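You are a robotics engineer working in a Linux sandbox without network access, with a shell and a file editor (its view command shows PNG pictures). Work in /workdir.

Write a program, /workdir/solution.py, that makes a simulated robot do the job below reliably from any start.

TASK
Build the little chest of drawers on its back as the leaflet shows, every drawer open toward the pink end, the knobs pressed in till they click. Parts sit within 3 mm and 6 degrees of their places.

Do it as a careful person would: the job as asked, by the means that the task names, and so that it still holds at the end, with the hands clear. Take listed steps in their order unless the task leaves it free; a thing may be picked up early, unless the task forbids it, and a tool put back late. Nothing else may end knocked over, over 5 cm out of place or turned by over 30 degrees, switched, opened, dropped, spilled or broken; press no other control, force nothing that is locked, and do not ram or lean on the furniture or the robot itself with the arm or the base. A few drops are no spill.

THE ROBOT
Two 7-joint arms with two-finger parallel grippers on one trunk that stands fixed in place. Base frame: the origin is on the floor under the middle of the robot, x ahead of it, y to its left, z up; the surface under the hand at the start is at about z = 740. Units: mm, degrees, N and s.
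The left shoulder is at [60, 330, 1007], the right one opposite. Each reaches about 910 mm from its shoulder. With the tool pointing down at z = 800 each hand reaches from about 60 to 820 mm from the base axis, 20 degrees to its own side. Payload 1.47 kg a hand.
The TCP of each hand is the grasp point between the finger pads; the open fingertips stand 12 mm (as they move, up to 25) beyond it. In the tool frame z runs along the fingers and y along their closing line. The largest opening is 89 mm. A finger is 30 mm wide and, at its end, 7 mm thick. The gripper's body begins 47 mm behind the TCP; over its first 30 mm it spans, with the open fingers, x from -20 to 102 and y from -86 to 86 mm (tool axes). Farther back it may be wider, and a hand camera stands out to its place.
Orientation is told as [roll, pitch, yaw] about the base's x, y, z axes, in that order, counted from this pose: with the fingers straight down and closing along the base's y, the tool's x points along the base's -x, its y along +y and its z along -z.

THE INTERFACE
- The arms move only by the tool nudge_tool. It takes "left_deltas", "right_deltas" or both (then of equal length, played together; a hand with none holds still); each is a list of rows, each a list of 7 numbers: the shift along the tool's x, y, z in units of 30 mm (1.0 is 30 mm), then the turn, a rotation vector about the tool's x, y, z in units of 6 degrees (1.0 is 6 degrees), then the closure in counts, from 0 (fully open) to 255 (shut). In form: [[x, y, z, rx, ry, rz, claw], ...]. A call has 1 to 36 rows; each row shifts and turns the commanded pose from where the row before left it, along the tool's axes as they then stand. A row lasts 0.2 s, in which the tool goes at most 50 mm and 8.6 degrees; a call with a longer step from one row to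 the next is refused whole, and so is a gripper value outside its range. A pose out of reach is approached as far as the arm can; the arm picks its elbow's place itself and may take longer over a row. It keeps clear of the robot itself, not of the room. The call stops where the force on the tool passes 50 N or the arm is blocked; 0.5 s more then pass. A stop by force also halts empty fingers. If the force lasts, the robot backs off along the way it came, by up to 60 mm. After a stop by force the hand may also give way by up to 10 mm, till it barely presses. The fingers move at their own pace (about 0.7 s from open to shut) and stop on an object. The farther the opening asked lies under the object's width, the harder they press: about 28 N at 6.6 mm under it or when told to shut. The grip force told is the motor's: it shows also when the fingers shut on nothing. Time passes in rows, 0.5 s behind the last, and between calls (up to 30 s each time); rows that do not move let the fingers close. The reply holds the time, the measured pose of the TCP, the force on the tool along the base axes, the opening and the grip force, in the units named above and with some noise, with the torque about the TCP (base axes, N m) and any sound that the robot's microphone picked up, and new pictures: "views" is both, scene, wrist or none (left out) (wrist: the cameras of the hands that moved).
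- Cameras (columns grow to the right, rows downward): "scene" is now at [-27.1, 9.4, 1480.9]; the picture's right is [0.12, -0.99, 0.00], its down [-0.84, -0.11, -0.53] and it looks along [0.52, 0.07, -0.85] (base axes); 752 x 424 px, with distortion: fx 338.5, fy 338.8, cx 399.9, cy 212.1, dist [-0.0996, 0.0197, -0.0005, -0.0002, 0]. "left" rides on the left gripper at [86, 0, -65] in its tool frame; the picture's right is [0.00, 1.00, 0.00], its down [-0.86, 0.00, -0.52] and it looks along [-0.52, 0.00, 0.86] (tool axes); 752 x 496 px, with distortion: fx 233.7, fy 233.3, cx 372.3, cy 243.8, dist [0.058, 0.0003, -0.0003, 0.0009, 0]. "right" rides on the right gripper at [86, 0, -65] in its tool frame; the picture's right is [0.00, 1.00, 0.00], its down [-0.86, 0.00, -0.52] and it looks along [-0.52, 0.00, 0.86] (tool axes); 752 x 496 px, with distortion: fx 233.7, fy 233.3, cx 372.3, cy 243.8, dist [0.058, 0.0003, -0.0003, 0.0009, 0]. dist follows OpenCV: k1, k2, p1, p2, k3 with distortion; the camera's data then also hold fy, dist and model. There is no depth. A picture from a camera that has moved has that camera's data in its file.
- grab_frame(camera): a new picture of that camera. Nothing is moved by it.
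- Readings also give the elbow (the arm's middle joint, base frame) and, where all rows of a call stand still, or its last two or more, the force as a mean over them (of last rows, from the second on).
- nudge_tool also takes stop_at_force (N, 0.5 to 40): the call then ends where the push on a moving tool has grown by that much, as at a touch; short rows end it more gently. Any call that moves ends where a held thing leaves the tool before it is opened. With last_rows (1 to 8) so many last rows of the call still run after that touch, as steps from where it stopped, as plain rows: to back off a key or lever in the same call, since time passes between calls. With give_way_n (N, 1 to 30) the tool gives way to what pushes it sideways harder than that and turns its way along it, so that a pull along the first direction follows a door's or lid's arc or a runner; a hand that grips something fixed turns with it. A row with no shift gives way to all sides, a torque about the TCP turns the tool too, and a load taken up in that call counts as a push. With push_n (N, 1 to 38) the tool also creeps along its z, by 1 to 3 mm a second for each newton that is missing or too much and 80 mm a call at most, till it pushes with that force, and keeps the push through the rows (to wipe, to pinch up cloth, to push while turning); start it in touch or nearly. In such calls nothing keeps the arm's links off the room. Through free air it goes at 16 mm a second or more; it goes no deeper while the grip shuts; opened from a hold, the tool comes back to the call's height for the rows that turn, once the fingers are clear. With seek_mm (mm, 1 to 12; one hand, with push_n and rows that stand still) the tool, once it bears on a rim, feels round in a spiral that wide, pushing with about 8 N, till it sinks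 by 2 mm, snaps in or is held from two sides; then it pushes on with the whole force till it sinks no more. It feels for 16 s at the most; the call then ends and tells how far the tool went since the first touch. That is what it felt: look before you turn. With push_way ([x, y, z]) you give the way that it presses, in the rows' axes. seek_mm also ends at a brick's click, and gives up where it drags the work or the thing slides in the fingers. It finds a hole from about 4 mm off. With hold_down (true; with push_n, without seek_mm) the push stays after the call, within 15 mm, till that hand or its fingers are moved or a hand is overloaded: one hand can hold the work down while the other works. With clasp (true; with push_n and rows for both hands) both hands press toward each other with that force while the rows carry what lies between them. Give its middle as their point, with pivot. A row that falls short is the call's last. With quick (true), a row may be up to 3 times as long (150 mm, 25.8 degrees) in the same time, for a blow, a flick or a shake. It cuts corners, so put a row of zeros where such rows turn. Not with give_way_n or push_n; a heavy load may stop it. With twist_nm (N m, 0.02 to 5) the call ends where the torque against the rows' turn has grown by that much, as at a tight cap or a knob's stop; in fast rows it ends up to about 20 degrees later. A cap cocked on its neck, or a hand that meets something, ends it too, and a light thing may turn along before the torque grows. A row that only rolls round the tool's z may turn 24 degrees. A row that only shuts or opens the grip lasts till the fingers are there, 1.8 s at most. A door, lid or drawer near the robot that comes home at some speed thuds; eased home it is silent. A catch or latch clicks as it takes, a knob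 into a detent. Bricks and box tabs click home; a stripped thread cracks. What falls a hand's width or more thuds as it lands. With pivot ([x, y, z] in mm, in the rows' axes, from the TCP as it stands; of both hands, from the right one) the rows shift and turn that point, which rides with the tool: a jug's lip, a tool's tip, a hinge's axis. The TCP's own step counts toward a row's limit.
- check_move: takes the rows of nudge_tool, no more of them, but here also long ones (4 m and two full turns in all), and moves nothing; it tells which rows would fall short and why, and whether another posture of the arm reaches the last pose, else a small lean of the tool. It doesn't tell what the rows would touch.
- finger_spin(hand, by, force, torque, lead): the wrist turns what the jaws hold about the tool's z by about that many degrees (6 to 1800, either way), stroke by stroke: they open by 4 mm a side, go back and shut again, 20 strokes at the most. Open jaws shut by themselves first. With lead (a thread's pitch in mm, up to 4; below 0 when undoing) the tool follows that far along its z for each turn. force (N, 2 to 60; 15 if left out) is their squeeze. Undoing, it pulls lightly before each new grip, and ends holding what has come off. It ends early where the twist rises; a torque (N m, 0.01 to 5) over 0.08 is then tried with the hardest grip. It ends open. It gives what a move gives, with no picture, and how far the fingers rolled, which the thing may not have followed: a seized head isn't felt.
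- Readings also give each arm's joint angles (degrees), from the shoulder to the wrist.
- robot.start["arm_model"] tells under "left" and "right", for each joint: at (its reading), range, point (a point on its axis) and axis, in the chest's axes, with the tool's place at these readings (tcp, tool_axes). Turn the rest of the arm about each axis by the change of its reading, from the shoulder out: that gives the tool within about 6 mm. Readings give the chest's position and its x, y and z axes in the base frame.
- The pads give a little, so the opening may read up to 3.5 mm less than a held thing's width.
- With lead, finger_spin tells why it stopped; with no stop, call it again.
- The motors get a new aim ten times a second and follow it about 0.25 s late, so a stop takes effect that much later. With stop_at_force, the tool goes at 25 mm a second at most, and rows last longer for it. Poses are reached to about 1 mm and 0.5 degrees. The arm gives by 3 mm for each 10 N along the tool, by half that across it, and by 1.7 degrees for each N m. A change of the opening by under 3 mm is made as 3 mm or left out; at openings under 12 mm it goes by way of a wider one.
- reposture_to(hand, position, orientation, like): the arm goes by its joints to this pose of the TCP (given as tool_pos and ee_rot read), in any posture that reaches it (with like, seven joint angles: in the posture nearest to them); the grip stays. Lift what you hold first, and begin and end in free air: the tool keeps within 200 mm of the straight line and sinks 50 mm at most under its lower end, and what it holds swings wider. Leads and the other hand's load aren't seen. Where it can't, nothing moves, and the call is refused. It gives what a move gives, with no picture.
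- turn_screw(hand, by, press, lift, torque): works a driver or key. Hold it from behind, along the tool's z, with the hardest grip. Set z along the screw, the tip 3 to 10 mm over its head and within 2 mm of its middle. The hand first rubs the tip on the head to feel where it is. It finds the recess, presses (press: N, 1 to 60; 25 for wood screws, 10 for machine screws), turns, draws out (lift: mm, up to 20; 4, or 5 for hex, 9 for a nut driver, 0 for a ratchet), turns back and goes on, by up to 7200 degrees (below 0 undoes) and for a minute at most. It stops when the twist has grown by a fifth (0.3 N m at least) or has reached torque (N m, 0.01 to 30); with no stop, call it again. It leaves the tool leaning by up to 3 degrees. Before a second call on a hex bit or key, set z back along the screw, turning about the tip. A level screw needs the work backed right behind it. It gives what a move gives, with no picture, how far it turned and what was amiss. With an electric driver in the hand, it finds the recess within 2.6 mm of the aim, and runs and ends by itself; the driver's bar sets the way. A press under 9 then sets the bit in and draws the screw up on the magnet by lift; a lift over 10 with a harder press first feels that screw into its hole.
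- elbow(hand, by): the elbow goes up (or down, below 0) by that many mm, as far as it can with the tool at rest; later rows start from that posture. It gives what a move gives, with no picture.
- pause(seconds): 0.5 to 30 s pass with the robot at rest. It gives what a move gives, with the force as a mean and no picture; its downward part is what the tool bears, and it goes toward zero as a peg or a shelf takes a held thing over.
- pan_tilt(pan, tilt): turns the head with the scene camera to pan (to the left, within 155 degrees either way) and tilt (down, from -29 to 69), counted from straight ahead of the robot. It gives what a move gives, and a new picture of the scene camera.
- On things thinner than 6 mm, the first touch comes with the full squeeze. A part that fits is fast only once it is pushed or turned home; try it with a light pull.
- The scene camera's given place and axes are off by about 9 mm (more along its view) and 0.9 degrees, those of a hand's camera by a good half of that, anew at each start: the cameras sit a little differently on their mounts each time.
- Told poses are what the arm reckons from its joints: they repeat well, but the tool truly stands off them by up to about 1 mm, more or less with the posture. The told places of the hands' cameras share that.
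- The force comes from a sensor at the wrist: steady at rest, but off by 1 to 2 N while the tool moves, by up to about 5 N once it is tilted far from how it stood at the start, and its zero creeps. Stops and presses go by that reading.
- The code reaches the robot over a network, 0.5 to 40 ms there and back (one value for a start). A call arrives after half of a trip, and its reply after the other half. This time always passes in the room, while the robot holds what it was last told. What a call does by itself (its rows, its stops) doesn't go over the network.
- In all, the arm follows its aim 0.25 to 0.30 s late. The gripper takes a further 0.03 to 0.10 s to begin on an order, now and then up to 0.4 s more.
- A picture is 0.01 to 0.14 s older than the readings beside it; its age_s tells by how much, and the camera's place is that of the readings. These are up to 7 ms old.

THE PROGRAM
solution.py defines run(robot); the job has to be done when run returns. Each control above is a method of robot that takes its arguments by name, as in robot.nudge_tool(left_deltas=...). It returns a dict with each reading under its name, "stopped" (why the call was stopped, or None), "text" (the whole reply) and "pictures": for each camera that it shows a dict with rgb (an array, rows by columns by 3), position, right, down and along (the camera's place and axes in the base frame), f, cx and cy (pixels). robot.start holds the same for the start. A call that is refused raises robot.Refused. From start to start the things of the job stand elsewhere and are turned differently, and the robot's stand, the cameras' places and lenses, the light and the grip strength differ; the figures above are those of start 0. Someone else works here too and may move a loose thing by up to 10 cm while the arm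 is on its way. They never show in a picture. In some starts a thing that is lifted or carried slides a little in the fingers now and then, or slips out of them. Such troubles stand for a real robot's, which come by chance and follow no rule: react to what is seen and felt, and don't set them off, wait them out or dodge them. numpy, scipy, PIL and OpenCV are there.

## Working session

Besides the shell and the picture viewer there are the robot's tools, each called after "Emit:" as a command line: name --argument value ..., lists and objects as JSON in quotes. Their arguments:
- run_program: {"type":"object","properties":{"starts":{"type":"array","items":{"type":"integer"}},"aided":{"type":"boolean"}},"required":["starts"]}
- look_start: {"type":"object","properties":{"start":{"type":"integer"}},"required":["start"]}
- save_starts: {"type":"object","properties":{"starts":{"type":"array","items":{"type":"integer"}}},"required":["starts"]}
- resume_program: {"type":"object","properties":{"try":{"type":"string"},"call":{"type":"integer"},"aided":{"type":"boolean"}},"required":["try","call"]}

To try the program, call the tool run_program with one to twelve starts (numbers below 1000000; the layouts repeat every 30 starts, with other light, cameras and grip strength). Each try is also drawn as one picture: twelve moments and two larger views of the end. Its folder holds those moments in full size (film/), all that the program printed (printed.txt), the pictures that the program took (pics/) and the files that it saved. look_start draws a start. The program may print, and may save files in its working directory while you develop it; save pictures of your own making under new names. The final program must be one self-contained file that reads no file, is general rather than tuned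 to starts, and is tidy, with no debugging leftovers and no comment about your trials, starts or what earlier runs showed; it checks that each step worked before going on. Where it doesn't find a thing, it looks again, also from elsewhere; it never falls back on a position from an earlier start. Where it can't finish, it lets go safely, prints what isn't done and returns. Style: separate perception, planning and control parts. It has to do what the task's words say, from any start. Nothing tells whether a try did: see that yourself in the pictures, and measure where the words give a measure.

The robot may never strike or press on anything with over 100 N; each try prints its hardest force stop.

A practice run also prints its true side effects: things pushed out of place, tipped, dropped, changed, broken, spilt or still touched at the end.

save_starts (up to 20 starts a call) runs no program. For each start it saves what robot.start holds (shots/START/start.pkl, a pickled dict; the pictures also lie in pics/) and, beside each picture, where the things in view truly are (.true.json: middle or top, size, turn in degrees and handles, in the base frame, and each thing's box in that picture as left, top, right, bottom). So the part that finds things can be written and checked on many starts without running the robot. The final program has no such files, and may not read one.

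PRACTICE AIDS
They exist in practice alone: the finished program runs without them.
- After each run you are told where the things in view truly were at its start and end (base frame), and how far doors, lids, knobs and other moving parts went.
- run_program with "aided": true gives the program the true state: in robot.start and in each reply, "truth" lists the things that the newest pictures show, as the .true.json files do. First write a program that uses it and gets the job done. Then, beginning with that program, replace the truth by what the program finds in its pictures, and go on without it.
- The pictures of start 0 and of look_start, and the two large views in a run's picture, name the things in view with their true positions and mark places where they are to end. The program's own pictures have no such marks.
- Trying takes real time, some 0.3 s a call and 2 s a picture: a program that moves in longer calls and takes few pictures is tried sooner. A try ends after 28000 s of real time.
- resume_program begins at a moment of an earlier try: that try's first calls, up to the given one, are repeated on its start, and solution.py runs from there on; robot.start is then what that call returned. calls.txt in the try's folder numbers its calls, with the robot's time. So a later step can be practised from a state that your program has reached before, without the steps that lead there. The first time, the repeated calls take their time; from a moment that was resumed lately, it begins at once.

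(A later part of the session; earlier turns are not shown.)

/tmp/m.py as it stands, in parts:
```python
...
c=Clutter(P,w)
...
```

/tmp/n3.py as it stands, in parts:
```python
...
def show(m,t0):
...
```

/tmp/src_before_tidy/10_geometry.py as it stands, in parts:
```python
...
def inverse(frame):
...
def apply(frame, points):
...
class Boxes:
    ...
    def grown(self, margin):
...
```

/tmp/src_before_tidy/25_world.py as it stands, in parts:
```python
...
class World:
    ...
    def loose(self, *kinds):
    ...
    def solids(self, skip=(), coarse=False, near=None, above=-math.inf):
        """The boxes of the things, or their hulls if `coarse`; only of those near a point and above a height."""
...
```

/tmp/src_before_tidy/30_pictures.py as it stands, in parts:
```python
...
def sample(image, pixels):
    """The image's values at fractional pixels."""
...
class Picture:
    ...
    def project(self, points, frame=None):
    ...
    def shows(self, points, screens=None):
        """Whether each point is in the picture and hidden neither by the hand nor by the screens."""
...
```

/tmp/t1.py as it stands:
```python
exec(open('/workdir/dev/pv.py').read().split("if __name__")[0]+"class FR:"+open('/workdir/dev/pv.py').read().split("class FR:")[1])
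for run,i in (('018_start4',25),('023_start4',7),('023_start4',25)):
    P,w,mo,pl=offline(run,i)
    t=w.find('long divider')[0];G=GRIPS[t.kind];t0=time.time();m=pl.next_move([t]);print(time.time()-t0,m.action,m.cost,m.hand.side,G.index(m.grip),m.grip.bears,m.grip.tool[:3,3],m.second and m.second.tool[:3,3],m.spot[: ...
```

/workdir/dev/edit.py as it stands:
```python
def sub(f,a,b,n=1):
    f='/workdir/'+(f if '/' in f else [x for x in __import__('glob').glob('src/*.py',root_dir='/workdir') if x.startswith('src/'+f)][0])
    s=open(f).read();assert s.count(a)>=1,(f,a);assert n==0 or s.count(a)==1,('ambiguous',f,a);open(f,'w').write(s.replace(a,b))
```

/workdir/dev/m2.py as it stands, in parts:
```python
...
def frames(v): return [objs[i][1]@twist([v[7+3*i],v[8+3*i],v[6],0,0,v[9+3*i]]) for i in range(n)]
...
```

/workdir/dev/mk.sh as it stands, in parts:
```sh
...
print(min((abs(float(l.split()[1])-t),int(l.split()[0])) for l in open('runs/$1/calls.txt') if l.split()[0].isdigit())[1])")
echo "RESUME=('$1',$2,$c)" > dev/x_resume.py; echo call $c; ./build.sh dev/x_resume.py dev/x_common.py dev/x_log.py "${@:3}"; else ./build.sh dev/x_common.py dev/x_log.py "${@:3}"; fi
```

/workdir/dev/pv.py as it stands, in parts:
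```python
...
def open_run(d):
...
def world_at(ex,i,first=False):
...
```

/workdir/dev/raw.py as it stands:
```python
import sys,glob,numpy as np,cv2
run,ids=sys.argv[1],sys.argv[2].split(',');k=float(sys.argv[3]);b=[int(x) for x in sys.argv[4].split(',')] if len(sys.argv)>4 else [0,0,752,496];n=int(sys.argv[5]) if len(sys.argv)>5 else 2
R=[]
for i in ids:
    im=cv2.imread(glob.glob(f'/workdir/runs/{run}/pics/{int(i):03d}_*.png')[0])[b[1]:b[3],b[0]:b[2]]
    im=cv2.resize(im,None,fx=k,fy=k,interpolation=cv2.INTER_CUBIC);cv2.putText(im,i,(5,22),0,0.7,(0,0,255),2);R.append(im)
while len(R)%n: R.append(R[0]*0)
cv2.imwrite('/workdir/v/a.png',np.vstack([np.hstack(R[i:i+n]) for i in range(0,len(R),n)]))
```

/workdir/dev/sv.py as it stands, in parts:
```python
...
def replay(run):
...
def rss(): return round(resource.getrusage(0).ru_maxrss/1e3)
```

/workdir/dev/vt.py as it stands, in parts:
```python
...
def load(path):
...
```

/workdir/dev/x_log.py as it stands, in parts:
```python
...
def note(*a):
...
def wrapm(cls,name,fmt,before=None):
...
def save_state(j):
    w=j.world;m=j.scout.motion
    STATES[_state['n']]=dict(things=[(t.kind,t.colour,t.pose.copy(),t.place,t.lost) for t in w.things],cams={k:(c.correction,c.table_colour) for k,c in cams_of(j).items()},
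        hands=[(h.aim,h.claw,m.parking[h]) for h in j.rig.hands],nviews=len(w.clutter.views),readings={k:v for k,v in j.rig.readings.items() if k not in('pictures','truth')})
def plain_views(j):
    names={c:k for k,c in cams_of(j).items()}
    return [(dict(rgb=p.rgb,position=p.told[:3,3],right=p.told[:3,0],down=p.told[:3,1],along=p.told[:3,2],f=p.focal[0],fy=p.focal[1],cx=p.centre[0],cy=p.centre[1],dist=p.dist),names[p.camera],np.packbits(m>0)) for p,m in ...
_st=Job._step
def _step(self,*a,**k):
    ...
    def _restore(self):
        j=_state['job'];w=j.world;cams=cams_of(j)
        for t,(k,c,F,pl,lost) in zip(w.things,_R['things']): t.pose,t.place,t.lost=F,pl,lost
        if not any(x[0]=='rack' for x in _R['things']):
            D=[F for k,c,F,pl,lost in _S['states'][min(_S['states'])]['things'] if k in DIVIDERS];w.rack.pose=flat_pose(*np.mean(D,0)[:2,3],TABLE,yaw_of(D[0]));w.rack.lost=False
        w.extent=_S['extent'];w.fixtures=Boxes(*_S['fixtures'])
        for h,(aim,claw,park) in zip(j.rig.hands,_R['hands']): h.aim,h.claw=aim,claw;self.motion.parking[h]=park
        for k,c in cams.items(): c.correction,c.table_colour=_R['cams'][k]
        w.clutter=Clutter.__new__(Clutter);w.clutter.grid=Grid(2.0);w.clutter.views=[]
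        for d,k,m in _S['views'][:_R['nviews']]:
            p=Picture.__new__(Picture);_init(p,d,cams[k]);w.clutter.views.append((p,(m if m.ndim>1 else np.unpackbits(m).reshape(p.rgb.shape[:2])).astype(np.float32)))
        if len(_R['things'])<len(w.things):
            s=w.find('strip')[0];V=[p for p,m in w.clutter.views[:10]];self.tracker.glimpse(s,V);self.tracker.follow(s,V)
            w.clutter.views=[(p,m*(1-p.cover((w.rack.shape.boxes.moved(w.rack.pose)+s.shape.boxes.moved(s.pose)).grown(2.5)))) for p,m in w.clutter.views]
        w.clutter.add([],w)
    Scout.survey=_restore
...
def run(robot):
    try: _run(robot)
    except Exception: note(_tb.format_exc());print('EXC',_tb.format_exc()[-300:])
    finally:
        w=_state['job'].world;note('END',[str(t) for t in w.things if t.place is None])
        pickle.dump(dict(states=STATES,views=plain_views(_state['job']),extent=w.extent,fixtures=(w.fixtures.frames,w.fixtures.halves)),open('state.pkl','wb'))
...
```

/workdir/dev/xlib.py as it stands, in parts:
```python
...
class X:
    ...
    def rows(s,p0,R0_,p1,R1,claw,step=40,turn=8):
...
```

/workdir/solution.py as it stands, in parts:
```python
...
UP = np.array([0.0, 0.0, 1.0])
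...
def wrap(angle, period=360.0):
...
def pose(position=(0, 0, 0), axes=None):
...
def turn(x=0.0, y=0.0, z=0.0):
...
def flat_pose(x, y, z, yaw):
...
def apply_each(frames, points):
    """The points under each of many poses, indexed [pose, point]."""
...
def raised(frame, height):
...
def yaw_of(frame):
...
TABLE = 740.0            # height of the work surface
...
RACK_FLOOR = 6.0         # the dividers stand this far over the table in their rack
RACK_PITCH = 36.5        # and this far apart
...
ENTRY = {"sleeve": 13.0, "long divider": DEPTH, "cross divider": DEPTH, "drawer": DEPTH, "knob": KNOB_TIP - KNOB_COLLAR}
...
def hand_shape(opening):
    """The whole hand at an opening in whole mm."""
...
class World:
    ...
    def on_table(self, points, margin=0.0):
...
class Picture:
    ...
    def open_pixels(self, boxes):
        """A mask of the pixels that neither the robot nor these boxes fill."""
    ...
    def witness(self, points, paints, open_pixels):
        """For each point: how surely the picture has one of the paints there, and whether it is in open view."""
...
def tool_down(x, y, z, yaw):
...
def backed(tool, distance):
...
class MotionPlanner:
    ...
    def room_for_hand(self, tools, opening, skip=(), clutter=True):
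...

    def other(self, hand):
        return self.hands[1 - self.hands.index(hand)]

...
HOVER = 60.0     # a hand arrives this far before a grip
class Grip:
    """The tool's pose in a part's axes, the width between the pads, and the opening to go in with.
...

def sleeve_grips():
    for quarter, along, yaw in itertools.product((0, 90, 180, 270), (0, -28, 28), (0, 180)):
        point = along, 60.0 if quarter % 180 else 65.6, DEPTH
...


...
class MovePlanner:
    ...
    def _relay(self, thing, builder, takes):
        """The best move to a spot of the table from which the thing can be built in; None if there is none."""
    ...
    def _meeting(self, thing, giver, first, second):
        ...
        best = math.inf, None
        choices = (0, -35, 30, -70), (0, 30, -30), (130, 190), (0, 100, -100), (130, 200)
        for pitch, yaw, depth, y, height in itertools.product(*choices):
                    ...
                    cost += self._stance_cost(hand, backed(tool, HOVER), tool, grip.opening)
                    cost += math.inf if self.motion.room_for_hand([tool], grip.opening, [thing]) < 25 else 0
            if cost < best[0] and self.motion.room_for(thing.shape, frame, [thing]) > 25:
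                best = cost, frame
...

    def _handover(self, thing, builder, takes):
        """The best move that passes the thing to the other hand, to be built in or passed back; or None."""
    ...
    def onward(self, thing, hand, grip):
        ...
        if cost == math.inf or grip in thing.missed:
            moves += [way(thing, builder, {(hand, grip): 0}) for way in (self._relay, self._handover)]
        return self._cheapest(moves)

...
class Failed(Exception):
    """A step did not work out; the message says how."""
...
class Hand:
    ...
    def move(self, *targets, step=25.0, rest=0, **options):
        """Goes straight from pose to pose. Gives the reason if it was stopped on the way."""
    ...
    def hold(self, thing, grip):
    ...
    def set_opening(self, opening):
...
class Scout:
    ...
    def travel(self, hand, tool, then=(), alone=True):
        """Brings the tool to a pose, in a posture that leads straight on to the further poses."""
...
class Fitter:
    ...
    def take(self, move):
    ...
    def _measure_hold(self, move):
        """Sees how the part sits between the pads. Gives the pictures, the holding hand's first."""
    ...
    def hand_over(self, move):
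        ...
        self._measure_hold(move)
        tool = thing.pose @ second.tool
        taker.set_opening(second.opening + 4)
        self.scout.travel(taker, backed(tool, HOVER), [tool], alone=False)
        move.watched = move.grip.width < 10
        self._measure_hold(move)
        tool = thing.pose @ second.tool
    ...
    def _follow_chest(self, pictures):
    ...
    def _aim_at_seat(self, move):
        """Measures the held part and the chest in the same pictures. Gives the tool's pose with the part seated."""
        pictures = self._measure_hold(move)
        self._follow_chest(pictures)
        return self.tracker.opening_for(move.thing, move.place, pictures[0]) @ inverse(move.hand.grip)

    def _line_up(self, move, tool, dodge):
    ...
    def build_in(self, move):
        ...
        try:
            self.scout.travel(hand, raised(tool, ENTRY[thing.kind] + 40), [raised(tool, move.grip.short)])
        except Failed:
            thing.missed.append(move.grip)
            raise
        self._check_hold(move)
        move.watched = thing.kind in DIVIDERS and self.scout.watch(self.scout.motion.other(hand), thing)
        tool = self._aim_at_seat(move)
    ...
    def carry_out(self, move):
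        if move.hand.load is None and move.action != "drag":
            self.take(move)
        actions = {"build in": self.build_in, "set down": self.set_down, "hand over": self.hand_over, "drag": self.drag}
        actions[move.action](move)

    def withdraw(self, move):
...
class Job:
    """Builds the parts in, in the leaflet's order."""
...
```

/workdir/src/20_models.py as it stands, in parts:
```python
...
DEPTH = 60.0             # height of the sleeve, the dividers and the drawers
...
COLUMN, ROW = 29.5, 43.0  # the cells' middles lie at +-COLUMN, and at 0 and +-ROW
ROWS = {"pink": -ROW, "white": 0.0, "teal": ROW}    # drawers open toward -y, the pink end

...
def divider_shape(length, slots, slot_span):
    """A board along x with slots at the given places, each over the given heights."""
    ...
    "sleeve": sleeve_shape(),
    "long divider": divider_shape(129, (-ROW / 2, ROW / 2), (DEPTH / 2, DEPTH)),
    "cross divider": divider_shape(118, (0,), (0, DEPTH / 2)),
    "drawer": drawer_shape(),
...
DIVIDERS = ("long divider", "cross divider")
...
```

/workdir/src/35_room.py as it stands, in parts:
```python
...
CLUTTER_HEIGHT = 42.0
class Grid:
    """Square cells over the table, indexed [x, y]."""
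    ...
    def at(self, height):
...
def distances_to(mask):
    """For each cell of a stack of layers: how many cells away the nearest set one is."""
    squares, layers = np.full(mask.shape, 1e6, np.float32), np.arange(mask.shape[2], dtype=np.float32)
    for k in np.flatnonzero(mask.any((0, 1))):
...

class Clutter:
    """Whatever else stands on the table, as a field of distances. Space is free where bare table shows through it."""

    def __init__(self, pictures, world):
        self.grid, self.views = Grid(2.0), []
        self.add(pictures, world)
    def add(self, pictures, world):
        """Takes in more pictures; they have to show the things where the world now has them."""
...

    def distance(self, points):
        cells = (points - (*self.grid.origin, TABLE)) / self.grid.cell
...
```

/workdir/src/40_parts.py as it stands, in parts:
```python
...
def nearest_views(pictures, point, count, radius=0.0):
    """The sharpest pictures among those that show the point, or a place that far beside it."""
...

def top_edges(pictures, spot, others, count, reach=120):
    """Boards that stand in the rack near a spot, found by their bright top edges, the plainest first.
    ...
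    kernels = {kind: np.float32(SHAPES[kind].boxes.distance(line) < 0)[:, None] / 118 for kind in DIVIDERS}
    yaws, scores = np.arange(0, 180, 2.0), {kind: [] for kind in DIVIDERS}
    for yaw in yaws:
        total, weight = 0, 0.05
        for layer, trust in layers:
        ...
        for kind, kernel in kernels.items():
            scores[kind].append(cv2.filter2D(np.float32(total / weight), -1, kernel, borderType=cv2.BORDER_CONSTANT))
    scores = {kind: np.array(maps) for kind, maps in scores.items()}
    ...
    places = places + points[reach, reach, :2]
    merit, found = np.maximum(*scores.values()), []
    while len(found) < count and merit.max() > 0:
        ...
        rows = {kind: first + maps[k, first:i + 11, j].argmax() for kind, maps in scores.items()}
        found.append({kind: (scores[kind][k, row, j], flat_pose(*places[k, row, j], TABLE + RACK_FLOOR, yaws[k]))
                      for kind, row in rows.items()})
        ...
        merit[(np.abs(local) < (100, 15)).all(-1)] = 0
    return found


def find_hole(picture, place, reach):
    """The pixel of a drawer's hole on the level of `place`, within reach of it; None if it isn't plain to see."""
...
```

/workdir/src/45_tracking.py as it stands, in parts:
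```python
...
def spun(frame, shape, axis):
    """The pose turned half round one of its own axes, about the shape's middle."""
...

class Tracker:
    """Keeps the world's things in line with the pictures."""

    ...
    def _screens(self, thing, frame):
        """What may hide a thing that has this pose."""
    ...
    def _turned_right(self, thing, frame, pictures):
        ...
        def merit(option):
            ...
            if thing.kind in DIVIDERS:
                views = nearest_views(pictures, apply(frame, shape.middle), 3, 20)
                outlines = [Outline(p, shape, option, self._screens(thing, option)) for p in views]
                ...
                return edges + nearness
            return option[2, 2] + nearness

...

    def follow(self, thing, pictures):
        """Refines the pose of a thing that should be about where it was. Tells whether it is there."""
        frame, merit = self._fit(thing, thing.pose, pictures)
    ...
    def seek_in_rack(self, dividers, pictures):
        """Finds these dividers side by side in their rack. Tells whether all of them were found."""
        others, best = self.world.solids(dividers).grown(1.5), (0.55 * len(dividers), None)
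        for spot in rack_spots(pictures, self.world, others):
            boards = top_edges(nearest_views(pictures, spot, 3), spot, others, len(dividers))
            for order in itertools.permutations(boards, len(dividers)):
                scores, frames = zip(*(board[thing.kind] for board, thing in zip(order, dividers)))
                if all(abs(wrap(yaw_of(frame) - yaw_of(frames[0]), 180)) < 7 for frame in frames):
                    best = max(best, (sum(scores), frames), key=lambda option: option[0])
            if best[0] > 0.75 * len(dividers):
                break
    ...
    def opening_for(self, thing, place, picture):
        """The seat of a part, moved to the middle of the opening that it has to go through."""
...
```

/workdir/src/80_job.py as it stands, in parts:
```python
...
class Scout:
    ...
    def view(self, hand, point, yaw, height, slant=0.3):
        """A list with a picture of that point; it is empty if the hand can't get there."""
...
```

```bash
cd /workdir && cat > /tmp/e.py <<'E'
exec(open('/workdir/dev/edit.py').read())
sub('20','''ROWS = {"pink"''','''SLOTS = {"long divider": ((-ROW / 2, ROW / 2), (DEPTH / 2, DEPTH)), "cross divider": ((0,), (0, DEPTH / 2))}
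ROWS = {"pink"''')
sub('20','divider_shape(129, (-ROW / 2, ROW / 2), (DEPTH / 2, DEPTH))','divider_shape(129, *SLOTS["long divider"])')
sub('20','divider_shape(118, (0,), (0, DEPTH / 2))','divider_shape(118, *SLOTS["cross divider"])')
sub('45','''class Tracker:
''','''def slot_contrast(pictures, kind, frame, screens):
    """How much a divider's slots stand out from its face where that pose has them, at best; zero if they don't show."""
    (places, (low, high)), best = SLOTS[kind], 0.0
    for picture, place in itertools.product(pictures, places):
        eye = apply(inverse(frame), picture.eye) - (place, 0, (low + high) / 2)
        grid = np.meshgrid(place + np.arange(-8, 8.1), [1.5 * np.sign(eye[1])], np.arange(low + 4, high - 3, 2))
        points = apply(frame, np.stack(grid, -1)[0])
        seen = picture.shows(points.reshape(-1, 3), screens).reshape(points.shape[:2]).all(0)
        if abs(eye[1]) * picture.focal[0] / (eye @ eye) > 0.35 and seen.sum() > 5:
            light = np.log(sample(picture.smooth, picture.project(points[:, seen])) + 6)
            left, middle, right = light[:-12], light[6:-6], light[12:]
            excess = np.linalg.norm(middle - np.clip(middle, np.minimum(left, right), np.maximum(left, right)), axis=2)
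            best = max(best, np.median(excess, 1).max())
    return best


class Tracker:
''')
E
python3 /tmp/e.py; cat > /tmp/a.py <<'E'
exec(open('/tmp/t1.py').read().split('\n')[0])
import collections
res=collections.defaultdict(list)
for d in sorted(glob.glob('runs/04[2-6]*')+glob.glob('runs/051*')):
    if not os.path.exists(d+'/log.pkl'): continue
    P,ex=open_run(d);done=set()
    for i,tag,things in ex['snap'][::-1]:
        if (i,tag) in done or tag not in('held','follow','anyhow'): continue
        done.add((i,tag))
        if all(pl is not None for k,c,F,pl,l in things if k in DIVIDERS): continue
        w=world_at(ex,i)
        ids=range(4,14) if i==13 else [i-1,i] if tag!='follow' else [i]
        if any(P.files[j] is None for j in ids): continue
        pics=[P[j] for j in ids]
        for t in w.loose(*DIVIDERS):
            if t.lost: continue
            cl='survey' if i==13 else 'held' if t.middle[2]>810 else 'anyhow' if tag=='anyhow' else 'other'
            if cl=='held' and tag!='held': continue
            s=w.solids([t]).grown(1)
            a,b=(slot_contrast(pics,t.kind,F,s) for F in (t.pose,spun(t.pose,t.shape,1)))
            res[cl].append((a,b,d[5:],i,t.kind[:4]))
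for k,v in res.items():
    a=np.array([x[:2] for x in v]);print(k,len(v),'right',np.percentile(a[:,0],[0,5,25,50,100]),'wrong',np.percentile(a[:,1],[0,50,75,95,100]))
    print([(round(float(x[0]),2),round(float(x[1]),2),*x[2:]) for x in v if x[1]>x[0]+0.03][:12])
E
python3 /tmp/a.py
```

```text
held 131 right [0.   0.   0.   0.31 1.98] wrong [0.   0.   0.   0.02 0.06]
[(0.0, 0.03, '042_start22', 33, 'long')]
other 914 right [0.   0.   0.   0.   2.24] wrong [0.   0.   0.   0.02 0.05]
[(0.0, 0.04, '042_start21', 35, 'cros'), (0.0, 0.04, '042_start22', 14, 'cros'), (0.0, 0.05, '045_start0', 21, 'cros'), (0.0, 0.04, '045_start2', 16, 'long'), (0.0, 0.04, '045_start2', 15, 'long')]
survey 49 right [0.   0.   0.   0.   1.91] wrong [0.   0.   0.   0.03 0.3 ]
[(0.0, 0.04, '045_start0', 13, 'cros'), (0.0, 0.03, '051_start133', 13, 'cros')]
anyhow 14 right [0.   0.   0.15 1.16 2.01] wrong [0.   0.01 0.02 0.04 0.04]
[(0.0, 0.03, '042_start22', 20, 'cros')]
```

```bash
cd /workdir && cat > /tmp/e.py <<'E'
exec(open('/workdir/dev/edit.py').read())
sub('45','''at best; zero if they don't show."""
    (places, (low, high)), best = SLOTS[kind], 0.0
''','''at best; None without a view."""
    (places, (low, high)), contrasts = SLOTS[kind], []
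''')
sub('45','''            best = max(best, np.median(excess, 1).max())
    return best
''','''            contrasts.append(np.median(excess, 1).max())
    return max(contrasts, default=None)
''')
E
python3 /tmp/e.py; sed -i 's/res\[cl\].append((a,b,/res[cl].append((np.nan if a is None else a,np.nan if b is None else b,/; s/np.percentile/np.nanpercentile/g; s/if x\[1\]>x\[0\]+0.03/if x[0]<0.1 or x[1]>0.06/' /tmp/a.py; python3 /tmp/a.py
```

```text
held 131 right [0.   0.18 0.4  0.63 1.98] wrong [0.   0.01 0.02 0.04 0.06]
[(0.0, nan, '043_start21', 18, 'cros'), (0.48, 0.06, '043_start21', 15, 'cros')]
other 914 right [0.14 0.22 0.45 0.74 2.24] wrong [0.   0.02 0.02 0.04 0.05]
[]
survey 49 right [0.   0.07 0.34 0.67 1.91] wrong [0.   0.02 0.03 0.17 0.3 ]
[(1.91, 0.3, '043_start21', 13, 'cros'), (0.0, nan, '045_start1', 13, 'long')]
anyhow 14 right [0.58 0.64 1.1  1.28 2.01] wrong [0.   0.01 0.02 0.04 0.04]
[]
```

```bash
cd /workdir && python3 - <<'E'
import json,glob,numpy as np
for i in (403,404,411,412,417,421,422,492,495,496,509,512,513,519,520,525,530,531):
    f=glob.glob(f'runs/050_start133/pics/{i}_*.json')[0];d=json.load(open(f));print(f[-14:-5],np.round(d['position']),np.round(d['along'],1),end=' | ')
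E
python3 dev/raw.py 050_start133 411,412,417,496,509,519 0.55 0,0,752,496 3
```

```text
/403_left [383.   1. 963.] [-0.3 -0.9 -0.5] | 404_right [ 414. -218. 1019.] [-0.4  0.7 -0.6] | 411_right [ 407. -160. 1003.] [-0.4  0.7 -0.6] | /412_left [383.  62. 962.] [-0.3 -0.9 -0.4] | 417_right [ 393. -205.  979.] [-0.3  0.9 -0.4] | 421_right [ 393. -205.  979.] [-0.3  0.9 -0.4] | /422_left [371.  67. 944.] [-0.2 -0.9 -0.3] | /492_left [383.   2. 963.] [-0.3 -0.9 -0.4] | /495_left [383.   2. 963.] [-0.3 -0.9 -0.4] | 496_right [ 370. -273.  943.] [-0.2  0.9 -0.3] | /509_left [290.   2. 976.] [ 0.5 -0.9 -0.2] | /512_left [290.   2. 976.] [ 0.5 -0.9 -0.2] | 513_right [ 581. -149.  872.] [-0.8  0.5  0.3] | 519_right [ 530. -154.  892.] [-0.6  0.7  0.2] | /520_left [290.  62. 977.] [ 0.5 -0.9 -0.2] | 525_right [ 394. -204. 1049.] [-0.3  0.9 -0.4] | 530_right [ 393. -205. 1049.] [-0.3  0.9 -0.5] | /531_left [278.  63. 851.] [ 0.2 -0.9  0.4] | 
```

View /workdir/v/a.png

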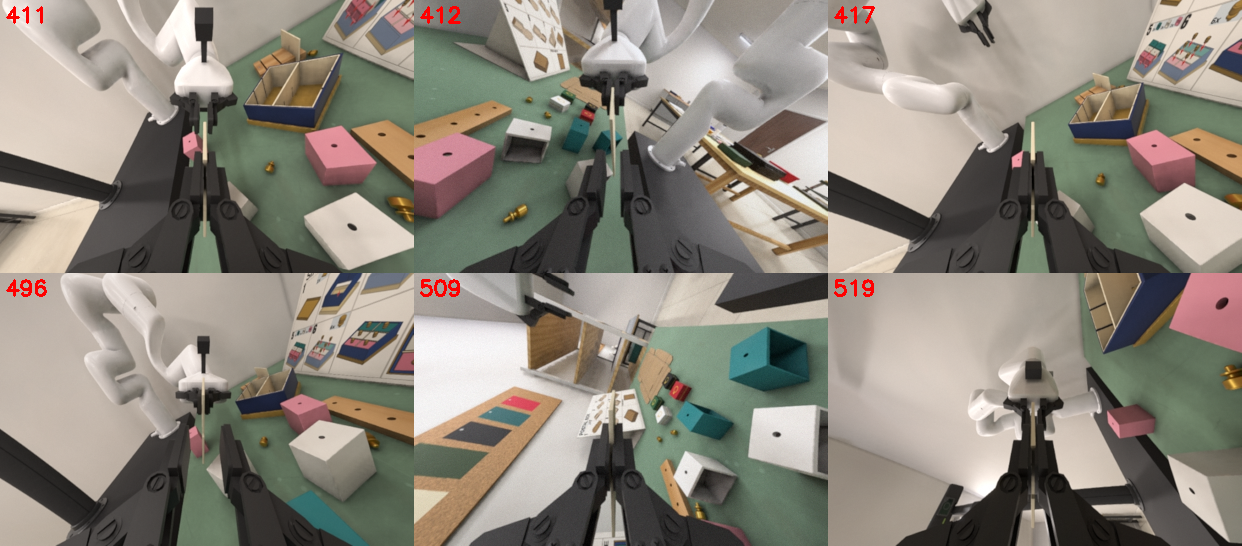

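```bash
cd /workdir && cat > /tmp/e.py <<'E'
exec(open('/workdir/dev/edit.py').read())
# slots
s=open('/workdir/src/45_tracking.py').read()
a=s[s.index("                views = nearest_views(pictures, apply(frame, shape.middle), 3, 20)"):s.index("            return option[2, 2] + nearness")]
sub('45',a,'''                contrast = slot_contrast(pictures, thing.kind, option, self._screens(thing, option).grown(1))
                return 5 * max((contrast or 0) - 0.07, 0) + nearness
''')
sub('45','''    def follow(self, thing, pictures):
''','''    def upside_down(self, divider, picture):
        """Whether a divider's slots show on its other edge; or, if it has given trouble, don't show where they should."""
        own, other = (slot_contrast([picture], divider.kind, frame, self._screens(divider, frame).grown(1))
                      for frame in (divider.pose, spun(divider.pose, divider.shape, 1)))
        if other is None:
            return own is not None and own < 0.06 and divider.troubles > 0
        return other > 0.12 + (own or 0)

    def follow(self, thing, pictures):
''')
sub('45',"or, if it has given trouble, don't show where they should.","or, if it has given trouble, are missing on theirs.")
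sub('60','''def sleeve_grips():''','''def actual_grip(hand, meant):
    """The grip with which the hand truly has its load; it only serves to move the part about."""
    return Grip(inverse(hand.grip), meant.width, meant.opening, bears=meant.bears)


def sleeve_grips():''')
sub('60','''            moves += [way(thing, builder, {(hand, grip): 0}) for way in (self._relay, self._handover)]
''','''            moves += [self._relay(thing, builder, {(hand, grip): 0}),
                      self._handover(thing, builder, {(hand, actual_grip(hand, grip)): 0})]
''')
sub('60','''                    cost += math.inf if self.motion.room_for_hand([tool], grip.opening, [thing]) < 25 else 0
''','''                if cost < best[0] and self.motion.room_aloft([backed(tool, HOVER), tool], grip.opening, [thing]) < 25:
                    cost = math.inf
''')
sub('60','(0, 100, -100), (130, 200)','(0, 100, -100), (145, 210)')
sub('50','''    def other(self, hand):''','''    def room_aloft(self, tools, opening, skip):
        """The hand's room where a part may also have been moved under it unseen."""
        lowest = apply_each(np.array(tools), hand_shape(round(opening)).skin)[..., 2].min()
        return min(self.room_for_hand(tools, opening, skip), lowest - TABLE - DEPTH)

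    def other(self, hand):''')
sub('85','''        tool = thing.pose @ second.tool
        taker.set_opening(second.opening + 4)
''','''        tool = thing.pose @ second.tool
        if self.scout.motion.room_aloft([backed(tool, HOVER), tool], second.opening, [thing]) < 12:
            raise Failed(f"the {thing} has turned in the fingers, and the {taker.side} hand has no room")
        taker.set_opening(second.opening + 4)
''')
sub('85','''        try:
            self.scout.travel(hand, raised(tool, ENTRY[thing.kind] + 40), [raised(tool, move.grip.short)])
        except Failed:
            thing.missed.append(move.grip)
            raise
''','''        self.scout.travel(hand, raised(tool, ENTRY[thing.kind] + 40), [raised(tool, move.grip.short)])
''')
sub('85','''        pictures = self._measure_hold(move)
        self._follow_chest(pictures)
        return self.tracker.opening_for(move.thing, move.place, pictures[0]) @ inverse(move.hand.grip)
''','''        thing, hand, pictures = move.thing, move.hand, self._measure_hold(move)
        if move.watched and self.tracker.upside_down(thing, pictures[1]):
            hand.hold(thing, spun(hand.grip, thing.shape, 1))
            move.grip = actual_grip(hand, move.grip)
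            raise Failed(f"the {thing} is held upside down")
        self._follow_chest(pictures)
        return self.tracker.opening_for(thing, move.place, pictures[0]) @ inverse(hand.grip)
''')
sub('85','''        if move.hand.load is None and move.action != "drag":
            self.take(move)
        actions = {"build in": self.build_in, "set down": self.set_down, "hand over": self.hand_over, "drag": self.drag}
        actions[move.action](move)
''','''        """Takes the part, unless it is in the hand, and does the move. A grip that can't be got to counts as missed."""
        actions = {"build in": self.build_in, "set down": self.set_down, "hand over": self.hand_over, "drag": self.drag}
        try:
            if move.hand.load is None and move.action != "drag":
                self.take(move)
            actions[move.action](move)
        except Refused:
            move.thing.missed.append(move.second or move.grip)
            raise
''')
# rack
sub('45','''spot, others, len(dividers))
''','''spot, others, len(dividers) + 2)
''')
sub('45','''                if all(abs(wrap(yaw_of(frame) - yaw_of(frames[0]), 180)) < 7 for frame in frames):
''','''                if all(side_by_side(*pair) for pair in itertools.combinations(frames, 2)):
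''')
sub('45','(0.55 * len(dividers), None)','(0.45 * len(dividers), None)')
sub('45','if best[0] > 0.75 * len(dividers):','if best[0] > 0.6 * len(dividers):')
sub('40','''def top_edges(''','''def side_by_side(first, second):
    """Whether two boards with these poses stand as they would in the rack."""
    offset = inverse(first) @ second
    along, apart = np.abs(offset[:2, 3])
    return abs(wrap(yaw_of(offset), 180)) < 7 and along < 25 and min(abs(apart - k * RACK_PITCH) for k in (1, 2)) < 8


def top_edges(''')
sub('40','''    yaws, scores = np.arange(0, 180, 2.0), {kind: [] for kind in DIVIDERS}
    for yaw in yaws:
''','''    yaws = np.arange(0, 180, 2.0)
    scores = {kind: np.zeros(yaws.shape + points.shape[:2], np.float32) for kind in DIVIDERS}
    for k, yaw in enumerate(yaws):
''')
s=open('/workdir/src/40_parts.py').read()
a=s[s.index("            scores[kind].append("):s.index("    merit, found = np.maximum(")]
sub('40',a,'''            scores[kind][k] = cv2.filter2D(np.float32(total / weight), -1, kernel, borderType=cv2.BORDER_CONSTANT)
    offsets, layouts = points - points[reach, reach], [flat_pose(*spot[:2], TABLE + RACK_FLOOR, yaw) for yaw in yaws]
''')
s=open('/workdir/src/40_parts.py').read()
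a=s[s.index("        found.append({kind: (scores"):s.index("    return found\n\n\ndef find_hole")]
sub('40',a,'''        found.append({kind: (scores[kind][k, row, j], layouts[k] @ pose(offsets[row, j])) for kind, row in rows.items()})
        for layer, layout in zip(merit, layouts):
            along, aside, _ = np.abs(apply(inverse(layouts[k] @ pose(offsets[i, j])) @ layout, offsets)).T
            layer[((along < 100) & (aside < 15)).T] = 0
''')
# clutter
s=open('/workdir/src/35_room.py').read()
a=s[s.index("        self.grid, self.views = Grid(2.0), []"):s.index("    def distance(self, points):")]
sub('35',a,'''        self.grid, self.levels = Grid(2.0), np.arange(0, CLUTTER_HEIGHT + 1, 2.0)
        self.seen = np.zeros((len(self.grid.xs), len(self.grid.ys)), np.float16)
        self.bare = np.zeros(self.levels.shape + self.seen.shape, np.float16)
        self.add(pictures, world)

    def add(self, pictures, world):
        """Takes in more pictures; they have to show the things where the world now has them."""
        points, known = self.grid.at(TABLE), world.solids().grown(2.5)
        table = world.on_table(points) & np.array([world.fixtures.distance(row) > 0 for row in points])
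        for picture in pictures:
            mask, doubtful = picture.open_pixels(known), table.copy()
            for level, count in zip(self.levels, self.bare):
                doubtful &= count < 0.6
                bare, seen = picture.witness(points[doubtful] + level * UP, ["table"], mask)
                count[doubtful] += bare
                self.seen[doubtful] += seen * (level == 0)
        filled = ndimage.binary_opening((self.bare[0] < 0.6) & (self.seen > 0.9), np.ones((3, 3)))
        solid = np.moveaxis(np.logical_and.accumulate(self.bare < 0.6) & filled, 0, 2)
        solid = np.pad(solid, ((0, 0), (0, 0), (0, 14)))
        self.field = self.grid.cell * (distances_to(solid) - 0.5)
        self.field[solid] = self.grid.cell * (0.5 - distances_to(~solid)[solid])

''')
s=open('/workdir/src/35_room.py').read()
a=s[s.index("    squares, layers = np.full("):s.index("\n\nclass Clutter")]
sub('35',a,'''    squares = np.full(mask.shape, 1e6, np.float32)
    for k in np.flatnonzero(mask.any((1, 2))):
        flat = cv2.distanceTransform((~mask[k]).astype(np.uint8), cv2.DIST_L2, cv2.DIST_MASK_PRECISE) ** 2
        for n, layer in enumerate(squares):
            np.minimum(layer, flat + int(n - k) ** 2, out=layer)
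    return np.sqrt(squares, out=squares)
''')
sub('35','''        solid = np.moveaxis(np.logical_and.accumulate(self.bare < 0.6) & filled, 0, 2)
        solid = np.pad(solid, ((0, 0), (0, 0), (0, 14)))
        self.field = self.grid.cell * (distances_to(solid) - 0.5)
        self.field[solid] = self.grid.cell * (0.5 - distances_to(~solid)[solid])
''','''        solid = np.pad(np.logical_and.accumulate(self.bare < 0.6) & filled, ((0, 14), (0, 0), (0, 0)))
        depths, cells = distances_to(~solid)[solid], distances_to(solid)
        cells[solid] = 1 - depths
        self.field = np.moveaxis(self.grid.cell * (cells - 0.5), 0, 2)
''')
# dev
s=open('/workdir/dev/x_log.py').read()
sub('dev/x_log.py',"nviews=len(w.clutter.views)","nviews=len(CL)-1")
a=s[s.index("def plain_views"):s.index("_st=Job._step")]
sub('dev/x_log.py',a,'''CL=[]
wrapm(Clutter,'add',lambda s,r,b,*a:CL.append((np.packbits(s.bare>0.6),s.seen.copy())))
def plain_views(j): return CL
''')
a=s[s.index("        w.clutter=Clutter.__new__"):s.index("        w.clutter.add([],w)")]
sub('dev/x_log.py',a,'''        c=w.clutter=Clutter([],w);b,c.seen=_S['views'][_R['nviews']];c.bare[:]=np.unpackbits(b)[:c.bare.size].reshape(c.bare.shape)
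''')
sub('dev/x_log.py',"note('END',","note('END',__import__('resource').getrusage(0).ru_maxrss//1000,'MB',")
E
python3 /tmp/e.py; ./build.sh; awk 'length>120{print substr(FILENAME,5,2)":"FNR": "$0}' src/*.py; python3 /tmp/unused.py; python3 /tmp/m.py 1 solution.py;python3 -c "
import numpy as np
a,b=np.load('/tmp/f0.npy'),np.load('/tmp/f1.npy');print(b.dtype,a.shape,b.shape,(np.abs(a-b)[100:,150:][a[100:,150:]<100]>0.1).mean(),((a<0)!=(b<0)).sum(),(a<0).sum())"
cat > /tmp/a.py <<'E'
exec(open('dev/sv.py').read())
print('base',rss())
for r in sys.argv[1:]:
    t=time.time();j=replay(r);print(r,rss(),round(time.time()-t),[(str(t),t.middle[:2].round().tolist()) for t in j.world.things if t.lost or t.kind in DIVIDERS]);del j
T=tool_down(0,0,TABLE+115,0)
for a in (62,45): print(apply(T@turn(y=a),hand_shape(89).skin)[:,2].min()-TABLE)
E
python3 /tmp/a.py 050_start133 050_start130 050_start131 050_start132
```

```text
2925 solution.py
40:139:         found.append({kind: (scores[kind][k, row, j], layouts[k] @ pose(offsets[row, j])) for kind, row in rows.items()})
def run
245.784 MB
3.0041205883026123 402.368 MB
float32 (421, 661, 36) (421, 661, 36) 0.0 1 522849
base 193
050_start133 550 25 [('white drawer', [0.0, 0.0]), ('long divider', [489.0, 300.0]), ('cross divider', [527.0, 300.0]), ('cross divider', [563.0, 299.0])]
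050_start130 550 25 [('long divider', [589.0, 350.0]), ('cross divider', [626.0, 350.0]), ('cross divider', [662.0, 350.0])]
050_start131 551 24 [('long divider', [539.0, 300.0]), ('cross divider', [577.0, 300.0]), ('cross divider', [612.0, 300.0])]
050_start132 555 24 [('white drawer', [0.0, 0.0]), ('long divider', [588.0, 400.0]), ('cross divider', [627.0, 401.0]), ('cross divider', [664.0, 401.0])]
96.12212735368541
95.90811690796318
```

```bash
cd /workdir && ls && awk 'length>120 {print FILENAME": "FNR}' src/*.py; sed -n 125,150p src/40_parts.py; ls /tmp/unused.py; cat build.sh; cat dev/mk.sh; wc -l src/*.py; ls runs | tail -20
```

```text
build.sh
dev
pics
runs
shots
solution.py
src
start0
v
src/40_parts.py: 139
        total, weight = 0, 0.05
        for layer, trust in layers:
            turned = cv2.warpAffine(layer, cv2.getRotationMatrix2D((reach, reach), -yaw, 1), layer.shape[:2])
            light, paint, seen = np.moveaxis(turned, 2, 0)
            rise = light - np.maximum(np.roll(light, 4, 1), np.roll(light, -4, 1))
            total, weight = total + trust * seen * (2 * np.clip(rise / 0.1, 0, 1) * paint - 1), weight + trust * seen
        for kind, kernel in kernels.items():
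            scores[kind][k] = cv2.filter2D(np.float32(total / weight), -1, kernel, borderType=cv2.BORDER_CONSTANT)
    offsets, layouts = points - points[reach, reach], [flat_pose(*spot[:2], TABLE + RACK_FLOOR, yaw) for yaw in yaws]
    merit, found = np.maximum(*scores.values()), []
    while len(found) < count and merit.max() > 0:
        k, i, j = np.unravel_index(merit.argmax(), merit.shape)
        first = max(i - 10, 0)
        rows = {kind: first + maps[k, first:i + 11, j].argmax() for kind, maps in scores.items()}
        found.append({kind: (scores[kind][k, row, j], layouts[k] @ pose(offsets[row, j])) for kind, row in rows.items()})
        for layer, layout in zip(merit, layouts):
            along, aside, _ = np.abs(apply(inverse(layouts[k] @ pose(offsets[i, j])) @ layout, offsets)).T
            layer[((along < 100) & (aside < 15)).T] = 0
    return found


def find_hole(picture, place, reach):
    """The pixel of a drawer's hole on the level of `place`, within reach of it; None if it isn't plain to see."""
    def patch(centre, radius, cell):
        points = Grid.around(centre, radius, cell).at(place[2])
        return sample(picture.smooth, picture.project(points)).sum(2) + 1, points
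/tmp/unused.py
#!/bin/bash
# usage: build.sh [extra dev files appended]
cd /workdir && cat src/*.py "$@" > solution.py && python3 -c "import ast;ast.parse(open('solution.py').read())" && wc -l solution.py
#!/bin/bash
# dev build; mk.sh [run key] builds for resuming there and prints the call to resume at
cd /workdir
if [ -n "$1" ]; then
c=$(python3 -c "
import pickle
t=pickle.load(open('runs/$1/state.pkl','rb'))['states'][$2]['readings']['time_s']
print(min((abs(float(l.split()[1])-t),int(l.split()[0])) for l in open('runs/$1/calls.txt') if l.split()[0].isdigit())[1])")
echo "RESUME=('$1',$2,$c)" > dev/x_resume.py; echo call $c; ./build.sh dev/x_resume.py dev/x_common.py dev/x_log.py "${@:3}"; else ./build.sh dev/x_common.py dev/x_log.py "${@:3}"; fi
    17 src/00_head.py
   151 src/10_geometry.py
   242 src/20_models.py
    96 src/25_world.py
   251 src/30_pictures.py
   104 src/35_room.py
   212 src/40_parts.py
   125 src/42_fallen.py
   314 src/45_tracking.py
   183 src/50_motion_planning.py
   440 src/60_move_planning.py
   179 src/70_control.py
   179 src/80_job.py
   322 src/85_fitter.py
   110 src/90_job.py
  2925 total
048_start20
049_start123
049_start124
049_start125
049_start127
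049_start128
049_start129
050_start130
050_start131
050_start132
050_start133
050_start134
050_start135
050_start136
050_start137
050_start138
050_start139
050_start140
050_start141
051_start133
```

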